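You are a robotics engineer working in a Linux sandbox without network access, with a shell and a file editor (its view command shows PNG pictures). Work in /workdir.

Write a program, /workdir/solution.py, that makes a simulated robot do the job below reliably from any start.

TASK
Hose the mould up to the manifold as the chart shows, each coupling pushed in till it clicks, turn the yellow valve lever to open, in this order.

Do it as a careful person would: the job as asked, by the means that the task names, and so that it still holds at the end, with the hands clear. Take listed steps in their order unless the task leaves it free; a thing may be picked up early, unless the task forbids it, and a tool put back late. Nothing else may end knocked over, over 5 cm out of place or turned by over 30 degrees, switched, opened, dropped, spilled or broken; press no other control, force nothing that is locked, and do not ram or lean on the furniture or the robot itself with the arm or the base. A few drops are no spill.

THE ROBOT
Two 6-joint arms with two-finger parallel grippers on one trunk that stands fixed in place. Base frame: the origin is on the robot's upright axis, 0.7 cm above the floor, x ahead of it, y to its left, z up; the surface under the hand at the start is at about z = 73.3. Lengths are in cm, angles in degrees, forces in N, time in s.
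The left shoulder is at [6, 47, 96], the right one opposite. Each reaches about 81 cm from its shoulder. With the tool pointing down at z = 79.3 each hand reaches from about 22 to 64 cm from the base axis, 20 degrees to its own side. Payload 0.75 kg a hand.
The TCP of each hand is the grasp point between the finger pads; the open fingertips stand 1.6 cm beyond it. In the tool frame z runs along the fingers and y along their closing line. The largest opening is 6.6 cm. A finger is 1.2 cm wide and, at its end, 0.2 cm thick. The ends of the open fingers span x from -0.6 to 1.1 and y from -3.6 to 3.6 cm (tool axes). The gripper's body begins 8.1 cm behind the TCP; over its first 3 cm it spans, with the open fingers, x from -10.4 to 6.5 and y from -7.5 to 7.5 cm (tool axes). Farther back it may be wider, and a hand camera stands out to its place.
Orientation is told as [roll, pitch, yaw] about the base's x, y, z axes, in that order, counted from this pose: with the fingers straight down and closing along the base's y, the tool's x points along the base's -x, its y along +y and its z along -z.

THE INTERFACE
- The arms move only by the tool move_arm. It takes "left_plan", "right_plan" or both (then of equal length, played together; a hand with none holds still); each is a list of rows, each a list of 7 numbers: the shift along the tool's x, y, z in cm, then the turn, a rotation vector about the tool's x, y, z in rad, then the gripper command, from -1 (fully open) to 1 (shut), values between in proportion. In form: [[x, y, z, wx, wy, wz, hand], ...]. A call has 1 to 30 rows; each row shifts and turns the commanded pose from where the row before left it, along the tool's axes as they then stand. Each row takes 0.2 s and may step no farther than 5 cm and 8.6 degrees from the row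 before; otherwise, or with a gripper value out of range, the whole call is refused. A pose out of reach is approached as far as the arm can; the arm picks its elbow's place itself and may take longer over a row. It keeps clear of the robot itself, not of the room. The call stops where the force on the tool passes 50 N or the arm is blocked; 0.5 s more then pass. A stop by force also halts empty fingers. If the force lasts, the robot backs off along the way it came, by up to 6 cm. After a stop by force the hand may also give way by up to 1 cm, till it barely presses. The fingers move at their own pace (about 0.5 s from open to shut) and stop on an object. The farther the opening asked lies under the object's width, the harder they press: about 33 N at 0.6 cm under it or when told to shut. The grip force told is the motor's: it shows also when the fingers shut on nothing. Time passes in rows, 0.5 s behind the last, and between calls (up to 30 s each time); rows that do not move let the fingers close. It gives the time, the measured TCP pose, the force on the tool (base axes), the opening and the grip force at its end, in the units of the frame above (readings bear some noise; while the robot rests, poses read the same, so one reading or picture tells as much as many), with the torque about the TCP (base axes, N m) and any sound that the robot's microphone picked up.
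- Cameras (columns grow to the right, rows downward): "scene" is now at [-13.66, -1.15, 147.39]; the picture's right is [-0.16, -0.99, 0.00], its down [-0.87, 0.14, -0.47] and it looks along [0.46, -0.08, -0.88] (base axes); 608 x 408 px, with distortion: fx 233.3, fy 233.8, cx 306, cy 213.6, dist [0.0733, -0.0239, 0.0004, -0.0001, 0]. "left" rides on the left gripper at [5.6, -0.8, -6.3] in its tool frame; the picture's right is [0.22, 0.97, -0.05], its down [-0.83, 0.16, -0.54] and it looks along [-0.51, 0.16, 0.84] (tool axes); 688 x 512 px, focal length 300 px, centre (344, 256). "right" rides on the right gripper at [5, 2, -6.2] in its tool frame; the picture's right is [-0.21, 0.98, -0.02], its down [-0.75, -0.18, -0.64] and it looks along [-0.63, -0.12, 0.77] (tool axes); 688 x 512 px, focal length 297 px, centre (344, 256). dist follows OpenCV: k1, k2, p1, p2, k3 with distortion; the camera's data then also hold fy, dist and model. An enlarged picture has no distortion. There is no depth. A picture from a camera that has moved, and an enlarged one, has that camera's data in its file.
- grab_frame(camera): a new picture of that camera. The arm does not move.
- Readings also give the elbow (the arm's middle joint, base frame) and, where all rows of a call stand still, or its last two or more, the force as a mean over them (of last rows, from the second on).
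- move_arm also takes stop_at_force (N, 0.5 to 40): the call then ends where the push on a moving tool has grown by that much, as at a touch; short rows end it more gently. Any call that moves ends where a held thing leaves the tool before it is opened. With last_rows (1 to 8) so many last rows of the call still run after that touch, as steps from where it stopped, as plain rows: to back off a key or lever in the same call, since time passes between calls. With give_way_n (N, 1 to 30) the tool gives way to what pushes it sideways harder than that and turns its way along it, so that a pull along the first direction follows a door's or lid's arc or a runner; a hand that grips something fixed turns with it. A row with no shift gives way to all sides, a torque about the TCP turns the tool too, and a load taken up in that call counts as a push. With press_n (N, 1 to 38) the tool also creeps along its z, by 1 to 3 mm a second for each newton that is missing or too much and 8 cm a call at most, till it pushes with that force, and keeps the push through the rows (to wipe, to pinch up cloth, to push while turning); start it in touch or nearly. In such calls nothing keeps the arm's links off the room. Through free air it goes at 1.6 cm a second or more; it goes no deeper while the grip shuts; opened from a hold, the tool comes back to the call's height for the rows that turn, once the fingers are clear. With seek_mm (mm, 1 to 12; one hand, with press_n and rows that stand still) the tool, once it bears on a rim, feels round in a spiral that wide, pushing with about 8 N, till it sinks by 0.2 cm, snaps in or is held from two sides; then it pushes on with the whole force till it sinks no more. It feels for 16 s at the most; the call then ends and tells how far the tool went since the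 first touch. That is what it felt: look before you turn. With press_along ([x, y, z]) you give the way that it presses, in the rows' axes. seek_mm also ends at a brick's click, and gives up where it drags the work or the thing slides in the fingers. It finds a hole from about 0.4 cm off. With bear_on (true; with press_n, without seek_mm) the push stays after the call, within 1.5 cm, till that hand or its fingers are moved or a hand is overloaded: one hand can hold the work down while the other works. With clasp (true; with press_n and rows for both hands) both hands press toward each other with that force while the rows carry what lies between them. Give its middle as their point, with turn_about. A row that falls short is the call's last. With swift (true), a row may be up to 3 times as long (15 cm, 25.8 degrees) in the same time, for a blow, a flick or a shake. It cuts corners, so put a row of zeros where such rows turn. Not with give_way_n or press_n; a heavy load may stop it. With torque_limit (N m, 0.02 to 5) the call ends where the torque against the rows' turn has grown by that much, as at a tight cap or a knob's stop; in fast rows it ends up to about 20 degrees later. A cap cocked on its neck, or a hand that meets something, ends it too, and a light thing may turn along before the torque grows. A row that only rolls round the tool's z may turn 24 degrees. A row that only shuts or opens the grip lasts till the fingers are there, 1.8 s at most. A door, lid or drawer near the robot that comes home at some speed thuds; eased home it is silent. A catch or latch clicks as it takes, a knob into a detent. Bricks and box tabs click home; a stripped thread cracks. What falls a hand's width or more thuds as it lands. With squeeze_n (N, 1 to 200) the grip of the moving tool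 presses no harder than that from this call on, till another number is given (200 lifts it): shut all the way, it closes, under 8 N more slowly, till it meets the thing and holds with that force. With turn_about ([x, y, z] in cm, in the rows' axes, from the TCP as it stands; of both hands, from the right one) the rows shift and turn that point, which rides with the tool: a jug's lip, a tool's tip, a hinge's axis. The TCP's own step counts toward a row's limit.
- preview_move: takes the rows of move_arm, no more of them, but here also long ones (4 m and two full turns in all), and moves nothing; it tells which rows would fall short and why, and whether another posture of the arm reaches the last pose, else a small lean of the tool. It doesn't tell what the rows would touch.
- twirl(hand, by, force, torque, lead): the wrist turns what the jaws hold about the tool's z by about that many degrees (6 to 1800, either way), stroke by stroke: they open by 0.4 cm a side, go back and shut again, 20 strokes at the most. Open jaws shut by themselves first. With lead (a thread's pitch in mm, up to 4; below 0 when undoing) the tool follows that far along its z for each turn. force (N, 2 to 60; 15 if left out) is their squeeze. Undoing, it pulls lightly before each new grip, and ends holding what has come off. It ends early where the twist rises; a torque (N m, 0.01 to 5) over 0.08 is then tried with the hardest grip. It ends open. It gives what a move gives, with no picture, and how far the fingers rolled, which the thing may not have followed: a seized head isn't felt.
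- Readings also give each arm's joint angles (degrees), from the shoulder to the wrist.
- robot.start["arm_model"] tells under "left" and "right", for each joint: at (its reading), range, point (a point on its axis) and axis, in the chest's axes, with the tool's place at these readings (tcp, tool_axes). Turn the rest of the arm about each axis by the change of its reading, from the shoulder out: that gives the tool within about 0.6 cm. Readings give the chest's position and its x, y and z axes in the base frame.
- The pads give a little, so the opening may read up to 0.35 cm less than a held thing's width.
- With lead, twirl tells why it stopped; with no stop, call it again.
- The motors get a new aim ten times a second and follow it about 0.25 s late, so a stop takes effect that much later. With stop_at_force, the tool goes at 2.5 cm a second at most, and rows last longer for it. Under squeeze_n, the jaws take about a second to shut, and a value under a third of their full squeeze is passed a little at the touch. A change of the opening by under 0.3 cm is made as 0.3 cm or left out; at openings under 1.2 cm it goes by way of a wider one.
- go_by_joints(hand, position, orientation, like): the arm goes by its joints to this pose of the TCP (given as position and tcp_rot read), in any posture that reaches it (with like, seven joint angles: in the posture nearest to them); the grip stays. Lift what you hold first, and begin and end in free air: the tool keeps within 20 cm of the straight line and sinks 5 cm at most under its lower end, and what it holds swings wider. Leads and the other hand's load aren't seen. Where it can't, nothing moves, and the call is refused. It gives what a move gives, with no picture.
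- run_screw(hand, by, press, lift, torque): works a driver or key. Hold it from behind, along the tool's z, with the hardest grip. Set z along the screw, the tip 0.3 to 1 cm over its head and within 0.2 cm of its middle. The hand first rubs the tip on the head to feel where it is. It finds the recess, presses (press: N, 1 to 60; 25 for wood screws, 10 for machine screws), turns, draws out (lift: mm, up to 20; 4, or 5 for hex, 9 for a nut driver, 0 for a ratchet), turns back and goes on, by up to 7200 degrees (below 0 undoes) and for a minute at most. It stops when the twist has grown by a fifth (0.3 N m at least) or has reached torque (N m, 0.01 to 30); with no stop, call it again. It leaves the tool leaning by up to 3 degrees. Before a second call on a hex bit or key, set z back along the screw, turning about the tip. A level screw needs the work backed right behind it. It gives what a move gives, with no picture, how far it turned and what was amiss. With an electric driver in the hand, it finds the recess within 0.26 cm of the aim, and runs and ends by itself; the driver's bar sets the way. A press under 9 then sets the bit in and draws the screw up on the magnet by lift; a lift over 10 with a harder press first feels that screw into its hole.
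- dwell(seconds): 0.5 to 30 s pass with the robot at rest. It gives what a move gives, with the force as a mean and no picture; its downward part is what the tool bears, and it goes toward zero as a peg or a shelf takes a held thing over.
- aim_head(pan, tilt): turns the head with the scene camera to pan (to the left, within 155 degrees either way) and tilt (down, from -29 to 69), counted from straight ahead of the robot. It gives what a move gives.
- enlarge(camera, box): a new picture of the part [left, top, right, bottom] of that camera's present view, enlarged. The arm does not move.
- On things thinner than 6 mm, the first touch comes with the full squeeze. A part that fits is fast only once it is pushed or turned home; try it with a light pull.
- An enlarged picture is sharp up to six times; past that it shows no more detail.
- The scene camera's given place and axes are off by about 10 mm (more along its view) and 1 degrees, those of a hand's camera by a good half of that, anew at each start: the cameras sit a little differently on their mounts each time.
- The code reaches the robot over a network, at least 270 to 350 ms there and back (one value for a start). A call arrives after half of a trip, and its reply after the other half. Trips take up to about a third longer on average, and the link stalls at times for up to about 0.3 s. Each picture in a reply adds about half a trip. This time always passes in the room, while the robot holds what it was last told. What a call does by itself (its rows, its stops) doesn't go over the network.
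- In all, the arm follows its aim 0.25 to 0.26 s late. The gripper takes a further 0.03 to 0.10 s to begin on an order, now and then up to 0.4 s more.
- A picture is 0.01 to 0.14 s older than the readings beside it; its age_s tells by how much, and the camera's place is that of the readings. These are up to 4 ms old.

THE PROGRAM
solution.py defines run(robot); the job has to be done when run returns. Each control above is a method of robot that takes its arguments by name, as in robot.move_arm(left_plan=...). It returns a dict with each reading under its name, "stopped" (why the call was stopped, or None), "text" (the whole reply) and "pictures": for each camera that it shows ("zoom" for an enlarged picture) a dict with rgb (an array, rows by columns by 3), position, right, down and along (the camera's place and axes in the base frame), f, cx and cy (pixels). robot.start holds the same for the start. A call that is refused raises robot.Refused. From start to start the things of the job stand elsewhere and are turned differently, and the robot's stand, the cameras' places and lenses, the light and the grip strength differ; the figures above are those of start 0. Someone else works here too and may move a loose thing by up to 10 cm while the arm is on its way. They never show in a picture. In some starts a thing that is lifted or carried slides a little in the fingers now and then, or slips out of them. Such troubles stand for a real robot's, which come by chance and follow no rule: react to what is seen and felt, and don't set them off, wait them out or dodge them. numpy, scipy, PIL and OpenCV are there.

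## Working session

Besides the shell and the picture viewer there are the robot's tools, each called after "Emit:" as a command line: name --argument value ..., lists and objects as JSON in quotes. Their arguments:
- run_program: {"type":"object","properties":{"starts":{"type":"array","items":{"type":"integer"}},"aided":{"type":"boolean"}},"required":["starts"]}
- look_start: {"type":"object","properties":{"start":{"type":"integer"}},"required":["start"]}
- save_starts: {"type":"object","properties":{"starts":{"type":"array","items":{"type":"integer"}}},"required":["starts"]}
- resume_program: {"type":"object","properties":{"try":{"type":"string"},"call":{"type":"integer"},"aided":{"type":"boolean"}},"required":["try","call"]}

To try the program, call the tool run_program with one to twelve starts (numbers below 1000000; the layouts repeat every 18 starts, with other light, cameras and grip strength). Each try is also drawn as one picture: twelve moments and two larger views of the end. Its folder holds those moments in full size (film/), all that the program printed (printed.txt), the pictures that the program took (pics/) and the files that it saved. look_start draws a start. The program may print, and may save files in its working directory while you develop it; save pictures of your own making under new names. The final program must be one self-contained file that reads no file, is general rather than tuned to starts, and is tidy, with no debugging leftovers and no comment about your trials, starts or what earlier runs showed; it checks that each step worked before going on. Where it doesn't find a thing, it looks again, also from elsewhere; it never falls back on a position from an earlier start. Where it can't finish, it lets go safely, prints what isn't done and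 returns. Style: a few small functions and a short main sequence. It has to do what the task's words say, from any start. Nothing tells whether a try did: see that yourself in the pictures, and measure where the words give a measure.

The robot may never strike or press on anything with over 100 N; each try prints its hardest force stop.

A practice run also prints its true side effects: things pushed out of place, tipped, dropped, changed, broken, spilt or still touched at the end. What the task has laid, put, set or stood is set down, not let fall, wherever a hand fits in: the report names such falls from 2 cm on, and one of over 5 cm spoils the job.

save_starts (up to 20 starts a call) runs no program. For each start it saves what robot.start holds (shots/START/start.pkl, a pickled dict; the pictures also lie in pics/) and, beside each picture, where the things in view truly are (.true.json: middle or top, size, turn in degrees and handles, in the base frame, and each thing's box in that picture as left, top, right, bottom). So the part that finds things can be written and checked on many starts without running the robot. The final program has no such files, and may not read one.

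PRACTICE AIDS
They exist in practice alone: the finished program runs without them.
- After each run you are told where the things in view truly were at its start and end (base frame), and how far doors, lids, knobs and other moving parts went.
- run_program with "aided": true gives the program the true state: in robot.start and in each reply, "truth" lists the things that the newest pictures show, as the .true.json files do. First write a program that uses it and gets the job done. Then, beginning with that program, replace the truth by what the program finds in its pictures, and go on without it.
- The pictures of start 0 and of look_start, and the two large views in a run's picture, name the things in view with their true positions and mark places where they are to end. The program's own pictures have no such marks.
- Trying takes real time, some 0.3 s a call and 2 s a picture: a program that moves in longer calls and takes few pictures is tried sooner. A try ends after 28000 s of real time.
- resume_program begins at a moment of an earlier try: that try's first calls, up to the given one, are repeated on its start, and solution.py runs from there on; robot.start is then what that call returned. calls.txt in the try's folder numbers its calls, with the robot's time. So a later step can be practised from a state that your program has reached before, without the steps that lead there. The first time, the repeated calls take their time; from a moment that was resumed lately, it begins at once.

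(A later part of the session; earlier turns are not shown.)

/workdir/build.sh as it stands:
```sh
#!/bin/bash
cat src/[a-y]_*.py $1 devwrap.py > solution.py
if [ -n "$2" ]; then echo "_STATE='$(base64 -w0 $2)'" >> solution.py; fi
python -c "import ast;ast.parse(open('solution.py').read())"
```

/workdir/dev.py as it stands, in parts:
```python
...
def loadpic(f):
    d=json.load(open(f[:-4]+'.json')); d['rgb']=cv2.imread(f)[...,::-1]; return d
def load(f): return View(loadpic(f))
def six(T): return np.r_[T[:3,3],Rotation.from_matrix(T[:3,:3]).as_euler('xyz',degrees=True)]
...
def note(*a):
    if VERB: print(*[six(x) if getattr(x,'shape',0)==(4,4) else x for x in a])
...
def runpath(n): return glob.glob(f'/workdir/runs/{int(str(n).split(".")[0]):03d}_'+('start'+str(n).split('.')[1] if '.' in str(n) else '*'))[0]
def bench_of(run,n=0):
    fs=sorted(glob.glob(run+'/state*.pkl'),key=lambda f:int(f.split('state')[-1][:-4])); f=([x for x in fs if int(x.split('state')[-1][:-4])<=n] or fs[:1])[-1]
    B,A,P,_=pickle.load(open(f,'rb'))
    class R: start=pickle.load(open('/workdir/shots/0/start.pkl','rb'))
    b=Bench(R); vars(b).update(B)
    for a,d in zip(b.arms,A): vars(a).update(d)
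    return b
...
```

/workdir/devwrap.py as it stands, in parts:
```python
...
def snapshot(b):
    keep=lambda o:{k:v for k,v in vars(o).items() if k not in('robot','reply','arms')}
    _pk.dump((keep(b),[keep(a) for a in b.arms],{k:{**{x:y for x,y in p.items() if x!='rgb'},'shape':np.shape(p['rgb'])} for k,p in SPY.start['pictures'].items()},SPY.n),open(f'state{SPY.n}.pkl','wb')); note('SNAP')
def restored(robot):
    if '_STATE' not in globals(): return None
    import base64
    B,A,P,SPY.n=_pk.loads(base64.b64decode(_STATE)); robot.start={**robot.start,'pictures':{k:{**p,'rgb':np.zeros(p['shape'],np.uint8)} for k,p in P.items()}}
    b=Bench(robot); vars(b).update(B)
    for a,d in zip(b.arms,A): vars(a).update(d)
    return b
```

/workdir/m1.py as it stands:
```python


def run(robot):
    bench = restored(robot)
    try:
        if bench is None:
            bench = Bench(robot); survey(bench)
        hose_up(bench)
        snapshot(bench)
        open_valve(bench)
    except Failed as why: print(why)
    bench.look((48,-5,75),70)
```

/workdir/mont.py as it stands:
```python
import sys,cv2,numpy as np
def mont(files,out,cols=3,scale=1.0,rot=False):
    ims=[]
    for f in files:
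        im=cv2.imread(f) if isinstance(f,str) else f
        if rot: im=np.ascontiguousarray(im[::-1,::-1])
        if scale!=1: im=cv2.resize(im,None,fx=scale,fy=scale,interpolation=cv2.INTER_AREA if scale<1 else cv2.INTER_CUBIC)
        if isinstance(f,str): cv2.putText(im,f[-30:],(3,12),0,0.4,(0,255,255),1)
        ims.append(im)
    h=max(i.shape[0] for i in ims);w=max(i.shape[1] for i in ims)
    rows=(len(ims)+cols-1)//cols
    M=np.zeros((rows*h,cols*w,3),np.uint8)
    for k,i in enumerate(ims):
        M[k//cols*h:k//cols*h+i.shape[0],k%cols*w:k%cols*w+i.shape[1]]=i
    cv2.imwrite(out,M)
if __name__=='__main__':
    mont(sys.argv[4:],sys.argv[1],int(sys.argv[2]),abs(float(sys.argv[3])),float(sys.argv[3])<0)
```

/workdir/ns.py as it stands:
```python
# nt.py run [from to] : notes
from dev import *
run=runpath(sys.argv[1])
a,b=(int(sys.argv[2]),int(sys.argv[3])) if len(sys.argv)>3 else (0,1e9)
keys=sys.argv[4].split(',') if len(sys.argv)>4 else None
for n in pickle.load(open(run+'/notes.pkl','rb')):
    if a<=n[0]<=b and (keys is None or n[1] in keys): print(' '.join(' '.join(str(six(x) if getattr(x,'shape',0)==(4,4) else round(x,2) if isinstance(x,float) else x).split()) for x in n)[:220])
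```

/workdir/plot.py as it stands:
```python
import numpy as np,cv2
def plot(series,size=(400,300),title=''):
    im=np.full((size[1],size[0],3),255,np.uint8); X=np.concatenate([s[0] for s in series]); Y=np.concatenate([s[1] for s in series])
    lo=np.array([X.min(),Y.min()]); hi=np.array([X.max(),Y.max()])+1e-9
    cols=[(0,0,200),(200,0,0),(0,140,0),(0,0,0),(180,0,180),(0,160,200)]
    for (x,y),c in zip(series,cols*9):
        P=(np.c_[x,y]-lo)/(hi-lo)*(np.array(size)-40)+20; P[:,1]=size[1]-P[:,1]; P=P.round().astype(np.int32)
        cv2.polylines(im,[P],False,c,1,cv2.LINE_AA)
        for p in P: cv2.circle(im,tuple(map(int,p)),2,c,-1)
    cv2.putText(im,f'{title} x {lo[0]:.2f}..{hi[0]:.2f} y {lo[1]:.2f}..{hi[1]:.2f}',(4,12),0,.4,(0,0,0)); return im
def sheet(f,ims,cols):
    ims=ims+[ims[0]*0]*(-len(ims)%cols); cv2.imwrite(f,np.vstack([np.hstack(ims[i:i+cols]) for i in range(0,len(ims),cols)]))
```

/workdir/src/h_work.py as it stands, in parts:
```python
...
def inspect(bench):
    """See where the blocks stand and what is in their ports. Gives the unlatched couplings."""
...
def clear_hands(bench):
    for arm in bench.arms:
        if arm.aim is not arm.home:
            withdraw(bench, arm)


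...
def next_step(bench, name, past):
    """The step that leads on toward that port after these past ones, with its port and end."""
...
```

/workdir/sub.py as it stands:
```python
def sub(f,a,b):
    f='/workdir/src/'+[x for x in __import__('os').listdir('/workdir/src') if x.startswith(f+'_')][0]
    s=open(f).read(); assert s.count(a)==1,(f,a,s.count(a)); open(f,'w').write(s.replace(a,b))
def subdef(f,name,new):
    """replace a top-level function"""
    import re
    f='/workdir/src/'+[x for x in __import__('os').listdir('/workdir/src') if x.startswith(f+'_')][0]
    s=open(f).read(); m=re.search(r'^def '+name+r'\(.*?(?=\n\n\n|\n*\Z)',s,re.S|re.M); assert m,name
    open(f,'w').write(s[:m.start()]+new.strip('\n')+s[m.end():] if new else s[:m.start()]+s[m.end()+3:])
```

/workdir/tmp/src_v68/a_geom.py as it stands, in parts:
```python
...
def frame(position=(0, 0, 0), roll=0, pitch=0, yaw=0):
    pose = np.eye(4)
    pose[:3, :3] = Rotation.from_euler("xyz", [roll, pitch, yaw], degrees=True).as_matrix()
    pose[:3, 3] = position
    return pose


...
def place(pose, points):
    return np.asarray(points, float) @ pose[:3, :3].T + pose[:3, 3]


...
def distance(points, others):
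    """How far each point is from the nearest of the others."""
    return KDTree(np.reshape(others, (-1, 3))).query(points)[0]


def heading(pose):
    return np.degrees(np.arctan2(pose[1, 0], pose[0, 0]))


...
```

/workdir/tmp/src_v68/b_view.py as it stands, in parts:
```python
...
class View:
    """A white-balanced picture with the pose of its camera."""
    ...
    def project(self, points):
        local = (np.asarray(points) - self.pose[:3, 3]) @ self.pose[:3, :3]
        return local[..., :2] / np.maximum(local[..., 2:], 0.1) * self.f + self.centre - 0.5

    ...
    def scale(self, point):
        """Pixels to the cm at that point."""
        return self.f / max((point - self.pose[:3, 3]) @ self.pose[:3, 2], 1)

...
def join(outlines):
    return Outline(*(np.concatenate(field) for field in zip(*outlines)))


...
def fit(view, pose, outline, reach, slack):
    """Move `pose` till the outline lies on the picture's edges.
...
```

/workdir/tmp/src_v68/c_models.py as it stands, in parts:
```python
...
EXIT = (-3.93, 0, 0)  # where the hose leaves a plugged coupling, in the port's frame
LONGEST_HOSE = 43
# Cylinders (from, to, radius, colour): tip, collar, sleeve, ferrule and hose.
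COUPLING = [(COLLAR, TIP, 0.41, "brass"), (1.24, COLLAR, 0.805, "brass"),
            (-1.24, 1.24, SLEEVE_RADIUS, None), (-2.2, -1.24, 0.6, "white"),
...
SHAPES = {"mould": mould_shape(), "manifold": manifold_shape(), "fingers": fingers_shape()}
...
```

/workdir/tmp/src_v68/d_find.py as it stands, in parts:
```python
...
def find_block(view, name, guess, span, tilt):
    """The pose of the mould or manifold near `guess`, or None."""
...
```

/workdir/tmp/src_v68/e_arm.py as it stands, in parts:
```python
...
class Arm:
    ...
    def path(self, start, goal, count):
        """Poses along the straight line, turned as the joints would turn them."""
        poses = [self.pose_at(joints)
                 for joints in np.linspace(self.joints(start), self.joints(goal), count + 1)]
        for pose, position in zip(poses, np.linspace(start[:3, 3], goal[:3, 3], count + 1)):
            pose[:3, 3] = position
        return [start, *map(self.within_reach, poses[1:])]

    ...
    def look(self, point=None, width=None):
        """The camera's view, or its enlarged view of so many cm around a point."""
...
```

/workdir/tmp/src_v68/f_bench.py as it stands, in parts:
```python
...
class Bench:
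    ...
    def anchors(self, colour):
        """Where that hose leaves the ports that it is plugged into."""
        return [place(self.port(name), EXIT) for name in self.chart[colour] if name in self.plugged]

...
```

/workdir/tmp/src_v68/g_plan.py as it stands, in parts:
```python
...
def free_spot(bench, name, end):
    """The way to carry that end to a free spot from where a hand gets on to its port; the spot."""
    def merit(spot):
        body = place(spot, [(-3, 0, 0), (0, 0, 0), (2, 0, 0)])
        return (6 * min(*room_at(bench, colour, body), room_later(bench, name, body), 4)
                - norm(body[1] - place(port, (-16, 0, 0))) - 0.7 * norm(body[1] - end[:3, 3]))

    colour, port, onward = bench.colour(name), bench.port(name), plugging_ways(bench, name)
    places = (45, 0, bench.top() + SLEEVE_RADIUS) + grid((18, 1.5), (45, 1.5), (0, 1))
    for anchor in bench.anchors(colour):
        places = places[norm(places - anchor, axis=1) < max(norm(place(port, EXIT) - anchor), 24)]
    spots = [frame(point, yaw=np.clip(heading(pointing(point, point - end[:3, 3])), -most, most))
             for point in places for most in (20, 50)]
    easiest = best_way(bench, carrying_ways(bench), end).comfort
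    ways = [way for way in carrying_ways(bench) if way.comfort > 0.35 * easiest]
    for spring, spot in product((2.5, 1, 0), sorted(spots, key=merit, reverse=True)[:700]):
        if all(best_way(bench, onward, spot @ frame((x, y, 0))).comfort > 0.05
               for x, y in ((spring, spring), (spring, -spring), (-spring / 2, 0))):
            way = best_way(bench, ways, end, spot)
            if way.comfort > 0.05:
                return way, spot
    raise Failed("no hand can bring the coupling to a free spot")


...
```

View /workdir/runs/068_start143/film.png

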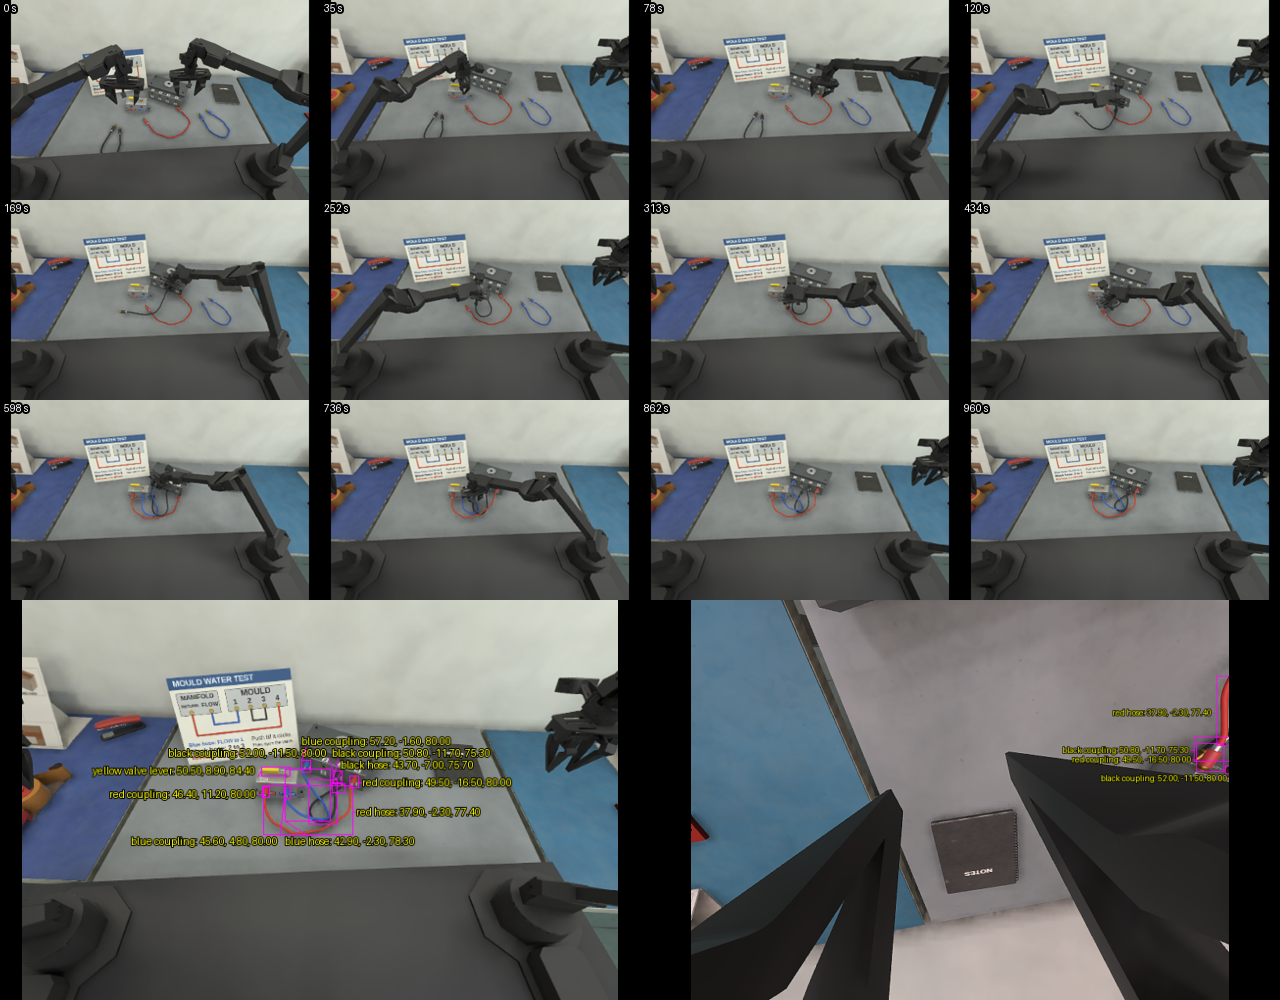

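```bash
cd /workdir; ls runs/068_start143; ls runs/068_start143/pics/*.png | wc -l; grep -n -i "stop\|snap\|click" runs/068_start143/calls.txt | cut -c1-160 | head -30; head -5 runs/068_start143/calls.txt | cut -c1-200; cat t53.py; ls runs/068_start143/pics/*.png | sed 's/.*\///; s/.png//' | tr '\n' ' '
```

```text
calls.txt
film
film.png
pics
printed.txt
solution.py
164
1 2.7 s move_arm
2 3.0 s grab_frame
3 5.2 s go_by_joints
4 7.4 s move_arm
5 7.7 s grab_frame
# t53.py folder cols scale n... : the program's own pictures by file number
import sys,glob,cv2,json,numpy as np
from plot import sheet
run=glob.glob(f'/workdir/runs/{int(sys.argv[1].split(".")[0]):03d}_start{sys.argv[1].split(".")[1]}')[0]
F={int(f.split('/')[-1][:3]):f for f in glob.glob(run+'/pics/*.png')}
if len(sys.argv)==2:
    print(' '.join(f"{n}{'H' if json.load(open(F[n][:-3]+'json'))['position'][2]>130 else 'h'}" for n in sorted(F))); sys.exit()
s=float(sys.argv[3]); ims=[]
for n in map(int,sys.argv[4:]):
    n=max(k for k in F if k<=n); im=cv2.imread(F[n])
    if json.load(open(F[n][:-3]+'json'))['position'][2]<130: im=im[::-1,::-1]
    im=cv2.resize((255*(im/255)**.8).astype(np.uint8),(int(688*s),int(688*s*im.shape[0]/im.shape[1])),interpolation=cv2.INTER_AREA)
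    cv2.putText(im,str(n),(3,14),0,.5,(0,255,255),1); ims.append(im)
h=max(i.shape[0] for i in ims); sheet('tmp/m.png',[np.pad(i,((0,h-i.shape[0]),(0,0),(0,0))) for i in ims],int(sys.argv[2]))
000_left 000_right 000_scene 002_left 006_right 010_scene 011_zoom 012_zoom 013_zoom 016_zoom 018_zoom 021_zoom 023_zoom 026_zoom 028_zoom 031_zoom 033_zoom 039_zoom 041_zoom 044_zoom 046_zoom 049_zoom 051_zoom 054_zoom 056_zoom 060_zoom 061_zoom 062_zoom 064_zoom 067_left 069_left 072_left 085_zoom 086_zoom 087_zoom 089_zoom 092_right 094_right 096_right 103_zoom 106_zoom 110_zoom 126_zoom 127_zoom 128_zoom 129_zoom 132_left 134_left 136_left 150_zoom 151_zoom 152_zoom 153_zoom 156_left 158_left 160_left 172_zoom 173_zoom 174_zoom 175_zoom 178_right 180_right 182_right 195_zoom 196_zoom 197_zoom 198_zoom 211_zoom 212_zoom 213_zoom 214_zoom 226_zoom 227_zoom 228_zoom 229_zoom 242_zoom 243_zoom 244_zoom 245_zoom 257_zoom 258_zoom 259_zoom 260_zoom 272_zoom 273_zoom 274_zoom 275_zoom 278_left 280_left 282_left 287_zoom 290_zoom 294_zoom 308_zoom 309_zoom 310_zoom 312_zoom 313_zoom 315_right 317_right 319_right 324_zoom 328_zoom 331_zoom 347_zoom 348_zoom 349_zoom 350_zoom 352_right 354_right 356_right 361_zoom 365_zoom 368_zoom 385_zoom 386_zoom 387_zoom 388_zoom 390_right 392_right 394_right 399_zoom 402_zoom 406_zoom 421_zoom 422_zoom 423_zoom 424_zoom 425_zoom 426_zoom 427_zoom 439_zoom 440_zoom 441_zoom 442_zoom 457_zoom 458_zoom 459_zoom 460_zoom 472_zoom 473_zoom 474_zoom 475_zoom 487_zoom 488_zoom 489_zoom 490_zoom 505_zoom 506_zoom 508_zoom 509_zoom 520_zoom 521_zoom 522_zoom 523_zoom 525_right 527_right 530_right 540_zoom 541_zoom 542_zoom 543_zoom 556_zoom 557_zoom 
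```

```bash
cd /workdir && rm -f tmp/m.png; python t53.py 68.143 3 0.62 129 153 175 198 214 229 245 260 275
```

```text
(no output)
```

View /workdir/tmp/m.png

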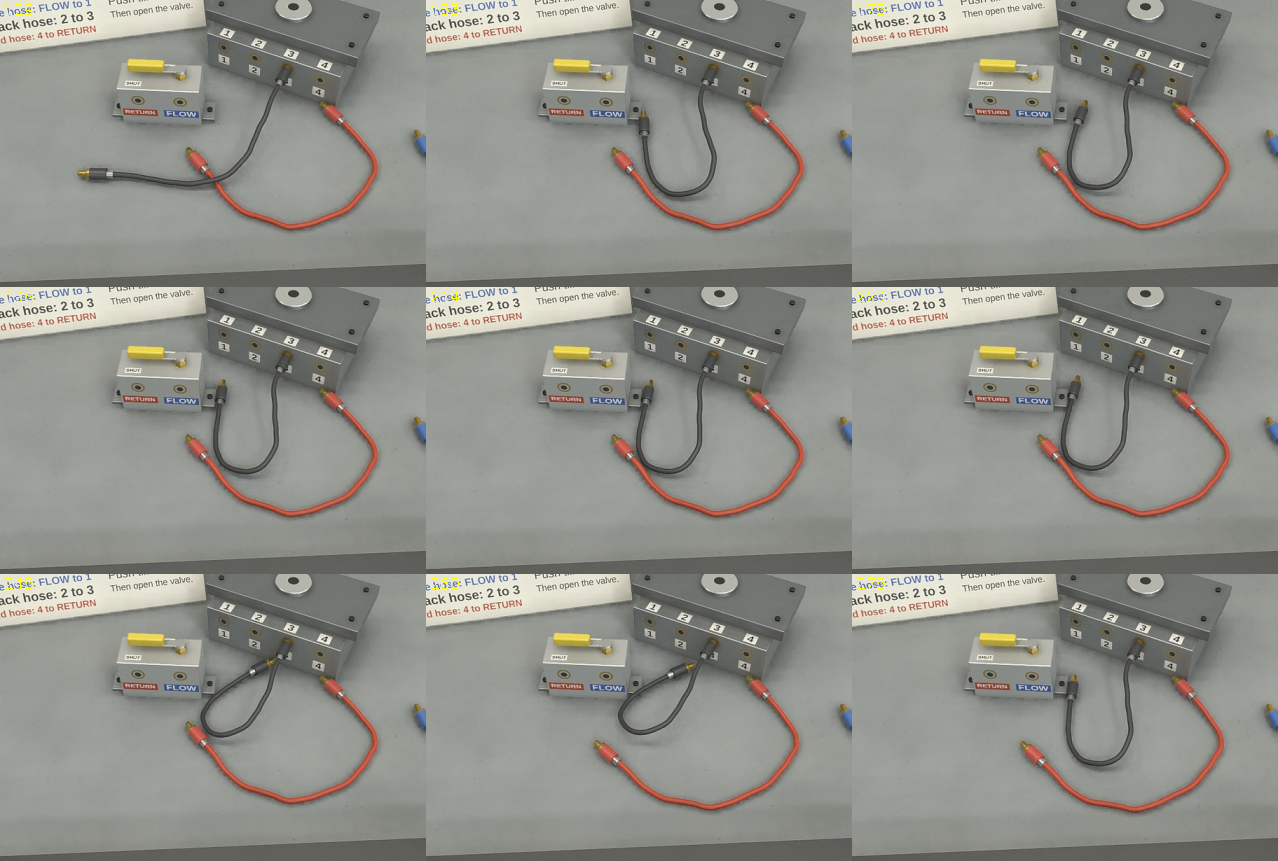

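```bash
cd /workdir && cat > t72.py <<'E'
from dev import *
rows=[]
for r in sys.argv[1:]:
  for run in sorted(glob.glob(f'runs/{int(r):03d}_*')):
    if not os.path.exists(run+'/notes.pkl'): continue
    N=pickle.load(open(run+'/notes.pkl','rb'))
    for i,n in enumerate(N):
        if n[1]=='SHIFT' and n[3]!='TUG':
            c,port,side,grip,end,spot=n[2:]
            rest=N[i+1:]
            k=next((j for j,m in enumerate(rest) if m[1]=='block'),None)
            if k is None or not any(m[1]=='laid' for m in rest[:k]): continue
            e=next((m for m in rest if m[1]=='ends' and m[2]==c),None)
            if e is None: continue
            E=[x for x in e[3:] if getattr(x,'shape',0)==(4,4)]
            if not E: continue
            now=min(E,key=lambda x:norm(x[:3,3]-spot[:3,3]))
            b=bench_of(run,n[0]); A=b.anchors(c)
            nxt=next((m for m in rest if m[1]=='PLAN' and m[2]==c),None)
            d=six(inv(spot)@now)
            rows.append(f"{run[5:8]}.{run.split('start')[1]:>3} L{int(run.split('start')[1])%18:<2} {c:5} {port:6} A{norm(A[0]-spot[:3,3]) if A else 0:3.0f} from {end[0,3]:3.0f},{end[1,3]:3.0f},{heading(end):4.0f} to {spot[0,3]:3.0f},{spot[1,3]:3.0f},{heading(spot):4.0f} d {d[0]:4.1f} {d[1]:4.1f} {d[5]:4.0f} {''.join(str(int(x)) for x in nxt[-1][:3]) if nxt else ''}")
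print('\n'.join(sorted(rows,key=lambda s:s[12:24]+s[8:11])))
E
python t72.py 59 66 67
```

```text
066.271 L1  black 2      A 15 from  41, 12,  79 to  39, -8, -20 d  1.2  1.0   41 000
067.289 L1  black 2      A 17 from  41, 12,  77 to  38, -6, -20 d  0.9  0.8   54 000
066.282 L12 black 2      A 18 from  41,  7,  63 to  38, -6, -20 d  1.1  0.7   56 000
067.282 L12 black 2      A 18 from  41,  8,  54 to  38, -6, -20 d  1.3  0.7   52 000
067.300 L12 black 2      A 17 from  42,  7,  62 to  38, -8, -20 d  0.7  0.5   49 000
059.248 L14 black 2      A 17 from  34, 13,  77 to  33, -4, -20 d -0.1  0.3   61 000
059.266 L14 black 2      A 17 from  34, 12,  81 to  33, -4, -20 d -0.0  0.3   58 000
066.284 L14 black 2      A 17 from  34, 13,  79 to  33, -4, -20 d  0.2 -0.1   63 000
059.233 L17 black 2      A 11 from  38, 16,  82 to  40, -4, -20 d  2.9  6.6   24 111
059.251 L17 black 2      A 11 from  37, 18,  88 to  40, -4, -20 d  3.0  5.3   20 000
066.287 L17 black 2      A 11 from  38, 18,  89 to  40, -4, -20 d  1.9  3.2   23 000
059.219 L3  black 2      A 20 from  31, 10,  88 to  32, -2, -20 d  0.3  1.2   80 000
059.237 L3  black 2      A 20 from  31, 10,  88 to  32, -2, -20 d  0.6  0.8   77 000
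066.273 L3  black 2      A 20 from  31, 10,  88 to  32, -2, -20 d  1.0  0.5   75 000
067.291 L3  black 2      A 20 from  32, 11,  80 to  32, -2, -20 d  0.8  0.8   75 000
066.275 L5  black 2      A 15 from  41,  2,  91 to  42,-15, -20 d  0.7  1.1   86 000
059.216 L0  black 3      A  0 from  40,  8,  31 to  44,-16, -20 d -0.1  0.4   -1 000
067.288 L0  black 3      A  0 from  40,  8,  30 to  44,-16, -20 d -0.1 -0.1   -4 000
066.271 L1  black 3      A  0 from  47, 16,   7 to  40, -8, -20 d  0.2  0.4   -9 000
067.289 L1  black 3      A  0 from  47, 16,   6 to  40, -8, -20 d  0.2  0.4   -8 000
066.282 L12 black 3      A  0 from  53, 18,  18 to  38,-10, -20 d -0.0  0.9  -13 000
067.282 L12 black 3      A  0 from  53, 18,  18 to  38,-10, -20 d  0.2  0.7  -16 000
067.300 L12 black 3      A  0 from  54, 17,  18 to  38,-10, -20 d  0.2  0.9  -22 000
059.229 L13 black 3      A  0 from  41,  8,   9 to  33,-21, -20 d  0.1  0.1  -20 000
059.247 L13 black 3      A  0 from  41,  8,  11 to  33,-21, -20 d  0.0 -0.2  -12 000
066.283 L13 black 3      A  0 from  41,  8,   9 to  32,-15, -50 d -0.2  0.6  -13 000
067.283 L13 black 3      A  0 from  41,  8,   9 to  32,-15, -50 d -0.2  0.7  -13 000
067.301 L13 black 3      A  0 from  41,  8,  11 to  32,-15, -50 d -0.2  0.4    4 000
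059.248 L14 black 3      A  0 from  29, 17, -38 to  32, -4, -50 d -0.1  0.4   -2 000
059.266 L14 black 3      A  0 from  29, 17, -40 to  32, -4, -50 d -0.2  0.5   -2 000
066.284 L14 black 3      A  0 from  29, 16, -39 to  32, -4, -50 d -0.6  0.4   -3 000
059.233 L17 black 3      A  0 from  33, 17,   8 to  40, -4, -20 d -0.1  0.4    0 000
059.251 L17 black 3      A  0 from  33, 18,  10 to  40, -4, -20 d  0.1  0.3   -1 000
066.287 L17 black 3      A  0 from  33, 18,  12 to  40, -4, -20 d  0.1  0.3    0 000
066.272 L2  black 3      A  0 from  48, 11,  22 to  36,-14, -50 d -0.2  0.5    1 000
059.219 L3  black 3      A  0 from  31, 24, -46 to  30, -3, -20 d  0.1  0.7   -3 000
059.237 L3  black 3      A  0 from  31, 24, -49 to  30, -3, -20 d  0.0  0.6   -2 000
066.273 L3  black 3      A  0 from  31, 24, -48 to  30, -3, -20 d  0.3  1.0  -23 000
067.291 L3  black 3      A  0 from  31, 24, -48 to  30, -3, -20 d  0.6  0.9  -27 000
066.275 L5  black 3      A  0 from  38, 18, -31 to  40, -9, -50 d -0.6  0.7   -7 000
066.277 L7  black 3      A  0 from  57, 17, -11 to  44, -9, -50 d -0.3 -2.5   31 000
067.295 L7  black 3      A  0 from  57, 17, -11 to  42, -9, -50 d -0.9 -0.9   11 000
066.279 L9  black 3      A  0 from  49, 12,   2 to  42,-10, -50 d -0.2  0.0   -5 000
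059.229 L13 blue  1      A 23 from  30, -6,-108 to  27,-21, -20 d  0.4  0.3  -49 010
059.247 L13 blue  1      A 23 from  29, -4,-118 to  27,-21, -20 d  0.1 -0.3  -54 010
059.216 L0  blue  FLOW   A  0 from  44,-44, -13 to  32, -2,  50 d -0.1  0.5  -12 000
067.288 L0  blue  FLOW   A  0 from  44,-44, -12 to  32, -2,  50 d  0.1  0.5   -6 000
066.271 L1  blue  FLOW   A  0 from  45,-25, -78 to  39,  2,  50 d  0.1 -0.9   -9 000
067.289 L1  blue  FLOW   A  0 from  44,-24, -85 to  39,  2,  50 d  0.1 -1.0   -9 000
059.219 L3  blue  FLOW   A  0 from  35,-23, -39 to  32,  9,  20 d  0.1 -0.6    4 000
059.237 L3  blue  FLOW   A  0 from  36,-23, -38 to  32,  9,  20 d  0.5 -0.3    5 000
066.273 L3  blue  FLOW   A  0 from  35,-23, -39 to  32,  9,  20 d  0.5 -0.4    7 000
067.291 L3  blue  FLOW   A  0 from  35,-23, -39 to  32,  9,  20 d  0.4 -0.5   15 000
067.301 L13 red   4      A 18 from  24, -6, -42 to  27, -4,  32 d -2.4 -4.8  -63 000
059.248 L14 red   4      A 33 from  42, -7,  26 to  33,-21, -20 d -1.9 -1.4  -38 000
059.266 L14 red   4      A 33 from  42, -7,  26 to  28,-20, -50 d  0.3  0.1   -3 000
066.284 L14 red   4      A 33 from  44, -6,  19 to  28,-20, -50 d  0.0  0.1   -3 000
059.219 L3  red   4      A 31 from  38, -5,  -9 to  27, -8, -20 d -2.6  4.7  -41 001
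059.219 L3  red   4      A 30 from  26, -2, -61 to  27, -6, -20 d  0.4  0.7  -28 000
059.237 L3  red   4      A 30 from  38, -4,  -9 to  28, -8, -20 d  3.0  4.5   -9 010
059.237 L3  red   4      A 28 from  31, 18, -21 to  28, -4, -50 d -0.1  0.3    2 000
066.273 L3  red   4      A 30 from  38, -4,  -9 to  28, -8, -20 d -5.8 10.6  -27 010
066.273 L3  red   4      A 28 from  25, 13, -51 to  28, -4, -50 d  0.2  0.3    0 000
067.291 L3  red   4      A 30 from  38, -4,  -8 to  28, -8, -20 d -5.7 10.9  -22 010
067.291 L3  red   4      A 29 from  26, 12, -48 to  28, -6, -20 d  0.4  0.5  -25 000
066.274 L4  red   4      A 28 from  26, -9, 116 to  28,-18, -50 d 11.8 -1.6   22 000
066.277 L7  red   4      A 35 from  43,-27, -12 to  34,-32, -20 d -1.8  4.8  -20 000
067.295 L7  red   4      A 34 from  42,-27, -12 to  34,-30, -50 d  0.2  1.9   -2 000
059.216 L0  red   RETURN A  0 from  49, -1,   1 to  39,  8,  20 d  0.3 -0.2   11 000
067.288 L0  red   RETURN A  0 from  49, -1,  -2 to  39,  8,  20 d  0.6  0.3   12 000
```

```bash
cd /workdir && ./build.sh m1.py && cat su.py
```

```text
# su.py run... : the steps of each run; details only where something stands out
from dev import *
np.set_printoptions(precision=1)
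for k in sys.argv[1:]:
  for run in sorted(glob.glob(f'/workdir/runs/{int(k.split(".")[0]):03d}_'+('start'+k.split('.')[1] if '.' in k else '*'))):
    N=pickle.load(open(run+'/notes.pkl','rb')); S=[i for i,n in enumerate(N) if n[1]=='SNAP']; out=[]
    for a,b in zip(S,S[1:]+[len(N)]):
        G={}
        for n in N[a:b]: G.setdefault(n[1],[]).append(n[2:])
        if 'SHIFT' in G: x=G['SHIFT'][0]; s=('TUG' if x[1]=='TUG' else 'shift')+f' {x[0]} {x[2][0]}'; g=x[3]
        elif 'PLAN' in G: x=G['PLAN'][0]; s=f'{x[1][:3]} {x[2][0]}{x[3]:.1f}'; g=x[4]
        elif 'lever' in G: s='lever '+str([round(x[1]) for x in G['lever']]); g=None
        elif 'FAILED' in G or 'push' in G: s='?'; g=None
        else: continue
        s=f'@{N[a][0]} {s}'+(f' t{six(g)[4]:.0f}' if g is not None else '')
        if len(G.get('down',[]))>2: s+=f" dn{len(G['down'])} {G['down'][-1][1][:3]}"
        if 'opening' in G and not 1.6<G['opening'][0][0]<1.72: s+=f" op{G['opening'][0][0]}"
        if 'sight' in G and min(x[2] for x in G['sight'])<32: s+=f" h{min(x[2] for x in G['sight'])}"
        if len(G.get('run',[]))>5: R=[x for x in G['run'] if x[0]>0]; s+=f" runs{len(G['run'])}/{len(R)}"
        if 'push' in G: s+=f" F{G['push'][-1][0]}"
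        if 'LOST' in G: s+=' LOST'+G['LOST'][0][0]
        if 'STOP' in G: s+=' STOP'*len(G['STOP'])
        if 'FAILED' in G: s+=' FAIL '+G['FAILED'][0][0][-24:]
        out.append(' '.join(s.split()))
    print(run[14:],' | '.join(out))
```

Emit:
run_program --starts '[143]' --aided true

```text
start 143: the program ran to its end; ended at 732 s after 406 calls; force stops 0; side effects: none; picture: runs/069_start143/film.png
truly, at the start (base frame, cm): black hose middle [25.0, 21.0, 75.0]; black coupling middle [36.1, 21.2, 75.3], turned -112.0 degrees; black coupling middle [33.9, 17.2, 75.3], turned -83.0 degrees; red hose middle [34.0, -13.9, 74.9]; red coupling middle [39.5, 2.5, 75.3], turned -56.0 degrees; red coupling middle [47.8, -19.2, 75.3], turned -56.0 degrees; blue hose middle [33.1, -40.1, 75.0]; blue coupling middle [41.1, -32.3, 75.3], turned -77.0 degrees; blue coupling middle [44.3, -38.5, 75.3], turned -50.0 degrees; yellow valve lever middle [50.5, 8.9, 84.4], turned to 0.0 degrees (shut 0.0, open 90.0); steel mould middle [61.3, -13.2, 79.7], turned -118.0 degrees
truly, at the end (base frame, cm): black hose middle [44.7, -4.2, 77.4]; black coupling middle [54.8, -6.6, 80.0], turned -118.0 degrees; black coupling middle [52.0, -11.5, 80.0], turned -117.0 degrees; red hose middle [37.8, -1.2, 77.6]; red coupling middle [46.4, 11.2, 80.0], turned -95.0 degrees; red coupling middle [49.5, -16.5, 80.0], turned -117.0 degrees; blue hose middle [42.0, 0.7, 78.0]; blue coupling middle [45.7, 4.9, 80.0], turned -95.0 degrees; blue coupling middle [57.2, -1.6, 80.0], turned -115.0 degrees; yellow valve lever middle [54.5, 4.0, 84.4], turned to 90.0 degrees (shut 0.0, open 90.0)
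truly, parts that move: yellow valve lever turns from 0 (shut) to 90 (open) degrees: 0 at the start, 0 to 90 on the way, 90 at the end
```

```bash
cd /workdir && python su.py 69; python t72.py 69; ls runs/069_start143/*.pkl | tr '\n' ' '; awk '{print $1,$4}' runs/068_start143/calls.txt | grep go_by | tr '\n' ' ' | sed 's/go_by_joints//g'
```

```text
069_start143 @47 shift black l t28 | @67 3 r1.0 t16 F24 | @101 shift black l t28 dn3 [ 0.2 -0.2 0.5] | @126 shift black r t4 | @146 TUG black r t22 op0.64 | @160 2 r0.5 t22 F28 | @201 TUG red l t4 op0.58 | @215 RET l1.0 t16 h24 F24 | @249 FLO r0.5 t16 F28 | @286 1 r1.0 t16 F24 | @320 4 r1.0 t16 F28 | @357 lever [88, 0]
069.143 L17 black 2      A 11 from  38, 17,  85 to  40, -4, -20 d  4.2  5.1   15 001
069.143 L17 black 2      A  9 from  46, -1,  -5 to  44, -4, -20 d  3.3  4.7    9 101
069.143 L17 black 3      A  0 from  33, 17,   8 to  40, -4, -20 d -0.1  0.5    0 000
runs/069_start143/log.pkl runs/069_start143/notes.pkl runs/069_start143/state101.pkl runs/069_start143/state126.pkl runs/069_start143/state146.pkl runs/069_start143/state160.pkl runs/069_start143/state201.pkl runs/069_start143/state215.pkl runs/069_start143/state249.pkl runs/069_start143/state286.pkl runs/069_start143/state320.pkl runs/069_start143/state355.pkl runs/069_start143/state357.pkl runs/069_start143/state47.pkl runs/069_start143/state67.pkl 3  6  29  47  67  101  122  142  162  176  190  204  218  232  266  302  338  373  390  407  421  435  453  467  486  501  
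```

```bash
cd /workdir && cat > tmp/ed.py <<'E'
from sub import *
sub('g','''        places = places[norm(places - anchor, axis=1) < max(norm(place(port, EXIT) - anchor), 24)]
''','''        far = distance(places, anchor)
        places = places[(far > NARROWEST_LOOP) & (far < max(norm(place(port, EXIT) - anchor), 24))]
''')
sub('c','''LONGEST_HOSE = 43
''','''LONGEST_HOSE = 43
NARROWEST_LOOP = 15  # an end that is laid down nearer to its hose's port springs away
''')
E
PYTHONPATH=. python tmp/ed.py && cat > m2.py <<'E'


def run(robot):
    bench = restored(robot)
    try:
        for i in range(4):
            snapshot(bench); inspect(bench)
            try:
                step, port, end = next_step(bench, "2", [shift, shift] + [tug] * i)
                step(bench, port, end)
            except Failed as why: print(why); note('FAILED', str(why)[:60])
            clear_hands(bench)
            if "2" in bench.plugged: break
    except Failed as why: print(why)
    bench.look((48,-5,75),70)
E
./build.sh m2.py runs/069_start143/state146.pkl
```

```text
(no output)
```

Emit:
resume_program --try "runs/068_start143" --call 162 --aided true

```text
start 143: the program ran to its end; ended at 460 s after 83 calls; force stops 0; side effects: none; picture: runs/070_start143/film.png
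truly, at the start (base frame, cm): black hose middle [25.0, 21.0, 75.0]; black coupling middle [36.1, 21.2, 75.3], turned -112.0 degrees; black coupling middle [33.9, 17.2, 75.3], turned -83.0 degrees; red hose middle [34.0, -13.9, 74.9]; red coupling middle [39.5, 2.5, 75.3], turned -56.0 degrees; red coupling middle [47.8, -19.2, 75.3], turned -56.0 degrees; blue hose middle [33.1, -40.1, 75.0]; blue coupling middle [41.1, -32.3, 75.3], turned -77.0 degrees; blue coupling middle [44.3, -38.5, 75.3], turned -50.0 degrees; yellow valve lever middle [50.5, 8.9, 84.4], turned to 0.0 degrees (shut 0.0, open 90.0); steel mould middle [61.3, -13.2, 79.7], turned -118.0 degrees
truly, at the end (base frame, cm): black hose middle [44.2, -4.5, 78.5]; black coupling middle [54.7, -6.6, 80.0], turned -117.0 degrees; black coupling middle [52.1, -11.6, 80.0], turned -116.0 degrees; red hose middle [34.0, -13.9, 74.9]; red coupling middle [39.3, 2.8, 75.3], turned -53.0 degrees; red coupling middle [47.8, -19.2, 75.3], turned -56.0 degrees; blue hose middle [33.1, -40.1, 75.0]; blue coupling middle [41.1, -32.3, 75.3], turned -77.0 degrees; blue coupling middle [44.3, -38.5, 75.3], turned -50.0 degrees; yellow valve lever middle [50.5, 8.9, 84.4], turned to 0.0 degrees (shut 0.0, open 90.0)
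truly, parts that move: yellow valve lever turns from 0 (shut) to 90 (open) degrees: 0 at the start, 0 to 0 on the way, 0 at the end
```

```bash
cd /workdir; python su.py 70; python ns.py 70.143 0 400 SHIFT,opening,STOP,FAILED,PLAN | cut -c1-230; grep -n NARROWEST src/*
```

```text
070_start143 @146 TUG black r t22 op0.6 | @160 TUG black r t22 op0.61 | @174 shift black l t28 | @194 2 r0.5 t22 F24
150 PLAN black 2 right -1.0 [-0.4 0. -0.85 0. 10. 0. ] (np.True_, np.False_, np.True_, np.float64(6.629921873181698))
150 SHIFT black TUG right [-0.4 0. -0.85 0. 22. 0. ] [49.21 -1.24 75.32 0.14 3.61 -7.51] [42.21 -0.31 75.31 0. 0. -4.35] [35.31 -6.1 75.31 0. 0. -4.35]
154 opening 0.6
164 PLAN black 2 right -1.0 [-0.4 0. -0.85 0. 10. 0. ] (np.True_, np.False_, np.True_, np.float64(5.902067080343621))
164 SHIFT black TUG right [-0.4 0. -0.85 0. 22. 0. ] [47.98 -1.1 75.25 0.18 4.24 -7.1 ] [42.33 -0.44 75.31 0. 0. -5.61] [ 36.33 -10.83 75.31 0. 0. -5.61]
168 opening 0.61
178 PLAN black 2 right -0.28 [-0.4 0. -0.85 0. 22. 0. ] (np.False_, np.False_, np.True_, np.float64(7.358593185989583))
178 SHIFT black 2 left [-0.4 0. -0.85 0. 28. 0. ] [44.08 3.97 75.05 0.15 2.95 29.86] [37.5 7.5 75.51 0. 0. 50. ]
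187 opening 1.66
198 PLAN black 2 right 0.46 [-0.4 0. -0.85 0. 22. 0. ] (False, np.False_, np.False_, np.float64(12.307489761508444))
207 opening 1.66
src/c_models.py:11:NARROWEST_LOOP = 15  # an end that is laid down nearer to its hose's port springs away
src/g_plan.py:159:        places = places[(far > NARROWEST_LOOP) & (far < max(norm(place(port, EXIT) - anchor), 24))]
```

```bash
cd /workdir && cat > t73.py <<'E'
from dev import *
run=runpath(sys.argv[1]); pose=None; last=None
for f in sorted(glob.glob(run+'/pics/*zoom.png')):
    d=loadpic(f)
    if d['position'][2]<130: continue
    v=View(d)
    if pose is None:
        g=frame(eval(sys.argv[2]),yaw=float(sys.argv[3]))@frame((-7.3,0,0))
        if v.scale(g[:3,3])<14: continue
        pose=find_block(v,'mould',g,4,1)
        if pose is not None: print(f[-12:],six(pose))
        continue
    if v.scale(pose[:3,3])<20 or norm(v.project(pose[:3,3])-v.size/2)>150: continue
    p,h=fit(v,pose,SHAPES['mould'].outline,0.6,(1,1,.05,.1,.1,2))
    if h.mean()<0.3: p=find_block(v,'mould',pose,4,1)
    if p is None: print(f[-12:],'none'); continue
    if norm(p[:2,3]-pose[:2,3])>0.1: print(f[-12:],six(p),round(h.mean(),2))
    pose=p
E
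python t73.py 68.134 "(59.8,-13,79)" -55; grep -il "mould" *.py | head -30 | tr '\n' ' '; ls m*.py
```

```text
011_zoom.png [ 57.    -8.01  80.89  -0.1   -0.8  -55.34]
e3.py e4.py e5.py m3.py m4.py m5.py m6.py solution.py t1.py t10.py t11.py t2.py t27.py t32.py t35.py t40.py t44.py t57.py t73.py t8.py tab.py m1.py
m2.py
m3.py
m4.py
m5.py
m6.py
m7.py
m8.py
m9.py
mont.py
```

```bash
cd /workdir && sed -i 's/v.scale(pose\[:3,3\])<20 or norm(v.project(pose\[:3,3\])-v.size\/2)>150/v.scale(pose[:3,3])<17 or norm(v.project(pose[:3,3])-v.size\/2)>150/; s/if norm(p\[:2,3\]-pose\[:2,3\])>0.1: print/print/' t73.py; python t73.py 68.134 "(59.8,-13,79)" -55 | cut -c1-90; for f in m5.py m6.py m7.py m8.py m9.py; do echo "## $f"; head -50 $f | cut -c1-170; done | head -120
```

```text
011_zoom.png [ 57.    -8.01  80.89  -0.1   -0.8  -55.34]
060_zoom.png [ 56.99  -8.02  80.91  -0.05  -0.81 -55.3 ] 1.0
087_zoom.png [ 56.99  -8.02  80.91  -0.04  -0.83 -55.3 ] 1.0
145_zoom.png [ 56.99  -8.02  80.91  -0.03  -0.83 -55.29] 0.92
182_zoom.png [ 56.99  -8.02  80.91  -0.03  -0.83 -55.29] 0.91
219_zoom.png [ 56.99  -8.02  80.91  -0.03  -0.83 -55.29] 0.91
248_zoom.png [ 56.99  -8.02  80.91  -0.03  -0.83 -55.28] 0.9
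271_zoom.png [ 56.99  -8.02  80.91  -0.03  -0.83 -55.29] 0.89
285_zoom.png [ 56.99  -8.02  80.91  -0.03  -0.83 -55.29] 0.89
289_zoom.png [ 56.99  -8.02  80.91  -0.03  -0.83 -55.28] 0.89
294_zoom.png [ 56.99  -8.02  80.91  -0.03  -0.83 -55.29] 0.89
298_zoom.png [ 56.99  -8.02  80.91  -0.03  -0.83 -55.29] 0.89
302_zoom.png [ 56.99  -8.02  80.91  -0.03  -0.83 -55.28] 0.89
318_zoom.png [ 56.99  -8.02  80.91  -0.03  -0.83 -55.29] 0.89
333_zoom.png [ 56.99  -8.02  80.91  -0.03  -0.84 -55.29] 1.0
355_zoom.png [ 56.99  -8.02  80.91  -0.03  -0.84 -55.29] 1.0
404_zoom.png [ 56.99  -8.02  80.91  -0.02  -0.84 -55.29] 0.91
435_zoom.png [ 56.99  -8.02  80.91  -0.02  -0.84 -55.29] 0.89
470_zoom.png [ 56.99  -8.02  80.91  -0.02  -0.83 -55.28] 0.89
492_zoom.png [ 56.99  -8.02  80.91  -0.02  -0.83 -55.28] 0.89
530_zoom.png [ 56.99  -8.02  80.91  -0.02  -0.83 -55.29] 0.9
578_zoom.png [ 57.    -8.03  80.91  -0.03  -0.82 -55.26] 0.8
599_zoom.png [ 57.    -8.03  80.9   -0.03  -0.8  -55.25] 0.78
617_zoom.png [ 57.    -8.03  80.9   -0.03  -0.8  -55.26] 0.77
631_zoom.png [ 54.9   -9.67  80.91  -0.12  -0.72 -46.97] 0.06
655_zoom.png [ 54.89  -9.66  80.91  -0.14  -0.72 -47.01] 0.76
679_zoom.png [ 54.89  -9.66  80.91  -0.14  -0.71 -47.01] 0.76
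771_zoom.png [ 54.89  -9.66  80.92  -0.14  -0.71 -47.01] 0.77
835_zoom.png [ 54.89  -9.66  80.92  -0.13  -0.7  -47.01] 0.65
867_zoom.png [ 54.89  -9.66  80.92  -0.13  -0.7  -47.01] 0.65
883_zoom.png [ 54.89  -9.66  80.92  -0.13  -0.69 -47.01] 0.64
## m5.py

def run(robot):
    bench=restored(robot); L,R=bench.arms; M=bench.blocks['mould']; Q=M[:3,:3]; a=R; S=np.array([-1,1,-1])
    at=lambda y,z: M@frame((1.2,y,z),yaw=-90)@frame(pitch=-20)@frame(-FINGERTIP)
    print(a.spare(at(12,0)))
    a.jaws=0; a.move(at(17,16),at(17,1)); a.lead=np.zeros(6); a.ease(at(14,.5),learn=1); a.ease(at(11.5,.5))
    def show(t): print(t,a.reply['time'],place(inv(M)@a.pose(),FINGERTIP),(-Q.T@a['wrist_force']).round(1),(a.reply['stopped'] or '')[:90],{k:v for k,v in a.reply.items()
    show('touch')
    def pn(n,F,**k):
        way=a.pose()[:3,:3].T@Q@(0,-1,0)*S
        a.reply=robot.move_arm(right_plan=[[0,0,0,0,0,0,1]]*n,press_n=F,press_along=way.tolist(),**k); show(f'press {k}')
    for i in range(3): pn(20,24)
    print([l for l in a.reply['text'].split('\n') if not l.startswith(('left_','right_','chest','head'))])
    a.reply=robot.dwell(seconds=1); show('dwell')
    for i in range(2): pn(20,24,bear_on=True)
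    a.reply=robot.dwell(seconds=1); show('dwell')
    a.reply=robot.move_arm(right_plan=[[*(a.pose()[:3,:3].T@Q@(0,1.5,0)*S),0,0,0,1]]*10+[[*(a.pose()[:3,:3].T@(0,0,2)*S),0,0,0,1]]*6); show('off'); a.go_home()
## m6.py


def run(robot):
    bench=restored(robot); L,R=bench.arms; M=bench.blocks['mould']; Q=M[:3,:3]
    def inplane(a,tip): return frame(tip,0,-85 if a is L else -26,heading(pointing(tip,tip-a.shoulder)))@frame(yaw=-90*(a is L))@frame(-FINGERTIP)
    PL,PR=inplane(L,place(M,(5.8,11.7,3.5))),inplane(R,place(M,(0,10.2,1)))
    def got(a): return -Q.T@a['wrist_force']
    def show(a): return f"{place(inv(M)@a.pose(),FINGERTIP).round(1)} {got(a).round().astype(int)} {round(norm(got(a)))} {(a.reply['stopped'] or '')[28:50]}"
    L.grip(6); L.swing(raised(PL@frame((0,0,6)),14))
    L.lead=np.zeros(6); L.move(PL@frame((0,0,6))); L.ease(PL@frame((0,0,3)),learn=1); L.ease(PL); L.grip(0); print(show(L),L['opening'])
    R.jaws=0; R.lead=np.zeros(6); back=lambda d: frame(-d*Q[:,0])@PR
    R.move(raised(back(5),14),back(5)); R.ease(back(2),learn=1); R.ease(back(0)); print(show(R))
    start=place(R.pose(),FINGERTIP); F={L:np.zeros(3),R:np.zeros(3)}; want={L:np.array([13,5,44]),R:np.array([41,8,7])}
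    for i in range(22):
        for a in (L,R):
            tip=place(a.pose(),FINGERTIP); e=want[a]-got(a)
            if a is R and i<4: e=e*(1,0,0)
            F[a]+=(.6 if norm(e)>10 else .3)*e*min(1,24/norm(e))
            try: a.press(inplane(a,tip),tip,Q@F[a],step=.4)
            except Stopped: F[a]*=.5
        if i>2: print(show(L),'|',show(R),round(F[R][0]))
        if L['opening']<1 or norm(tip-start)>5: break
    for a in (L,R):
        with suppress(Stopped): a.move(a.pose(),step=.6)
    L.grip(6)
    for a in (L,R):
        with suppress(Stopped): p=a.pose()@frame((0,0,5)); a.move(p,raised(p,14),step=1.5)
        a.go_home()
    p=find_block(bench.look(M[:3,3],45),'mould',M,3,1); print('seen',p is not None and six(inv(M)@p))
## m7.py


def run(robot):
    bench=restored(robot); L,R=bench.arms; a=R; grip=GRIPS[16]; a.jaws=1.7
    lag=lambda: np.degrees(a.joints(a.aim)+a.offsets-a.angles())
    for name,roll,start,yaw in (('3',18,-3,0),('1',30,-1.4,0),('3',0,-3,60)):
        port=raised(bench.port(name),8)@frame(yaw=yaw); at=lambda d: port@frame((d-TIP,0,0),roll)@inv(grip)
        tip=lambda: place(inv(port)@a.pose()@grip,(TIP,0,0))
        a.move(raised(at(start),5),at(start)); d=a.joints(at(.5))-a.joints(at(-.5)); print(name,'rates',np.degrees(d))
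        for k,step in ((0,.6),(1,.6),(1,1.2)):
            a.lead=np.zeros(6); out=[]
            for i,depth in enumerate((-.6,-.6,-.6,0,-.6,.1,-.6,.9,-.6,0)):
                s=at(start)@twist(a.lead)
                a.move(a.pose_at(a.joints(s)-k*np.sign(d)*np.radians((.5,2.2,1.2,1.5,1.2,1.5))),step=1.2,rest=0); back=lag(); tb=tip()
                a.move(*[s][:k],at(depth)@twist(a.lead),step=step)
                if i<2: a.lead-=untwist(inv(at(depth))@a.pose())*(1,.7)[i]
                else: out.append('%g:%d,%d'%(depth,*np.round(100*tip()[1:])))
            print(' ',k,step,*out,'band',(lag()-back).round(1),tb.round(1))
    a.move(raised(a.pose(),10)); a.go_home()
## m8.py


def push_home(bench, arm, name, grip):
    port = bench.port(name)
    start, entered = inv(port) @ arm.pose(), tip_in(bench, arm, name, grip)[0]
    for i in range(24):
        force, roll = PLAN(i)
        advance = tip_in(bench, arm, name, grip)[0] - entered
        with suppress(Stopped):
            arm.press(port @ frame((advance, 0, 0), roll) @ start, port[:3, 3], force * port[:3, 0])
        note('push', force, roll, inv(port) @ arm.pose() @ grip @ frame((TIP, 0, 0)), arm['wrist_force'], arm['opening'])  #DEV
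        if "snap" in arm.sounds or arm.reply["stopped"] or norm(arm["wrist_force"]) > 45:
            break
    print(arm.sounds, i)
    raise KeyError

def PLAN(i): return min(8 + 4 * i, 72), 1.5 * (i > 5) * (-1) ** i

def run(robot):
    bench = restored(robot)
    with suppress(KeyError): hose_up(bench, 1)
## m9.py


def run(robot):
    bench = restored(robot)
    try:
        if bench is None:
            bench = Bench(robot); survey(bench)
        bench.clicks={"3":24,"2":24}; hose_up(bench)
        snapshot(bench)
        open_valve(bench)
    except Failed as why: print(why)
    bench.look((48,-5,75),70)
```

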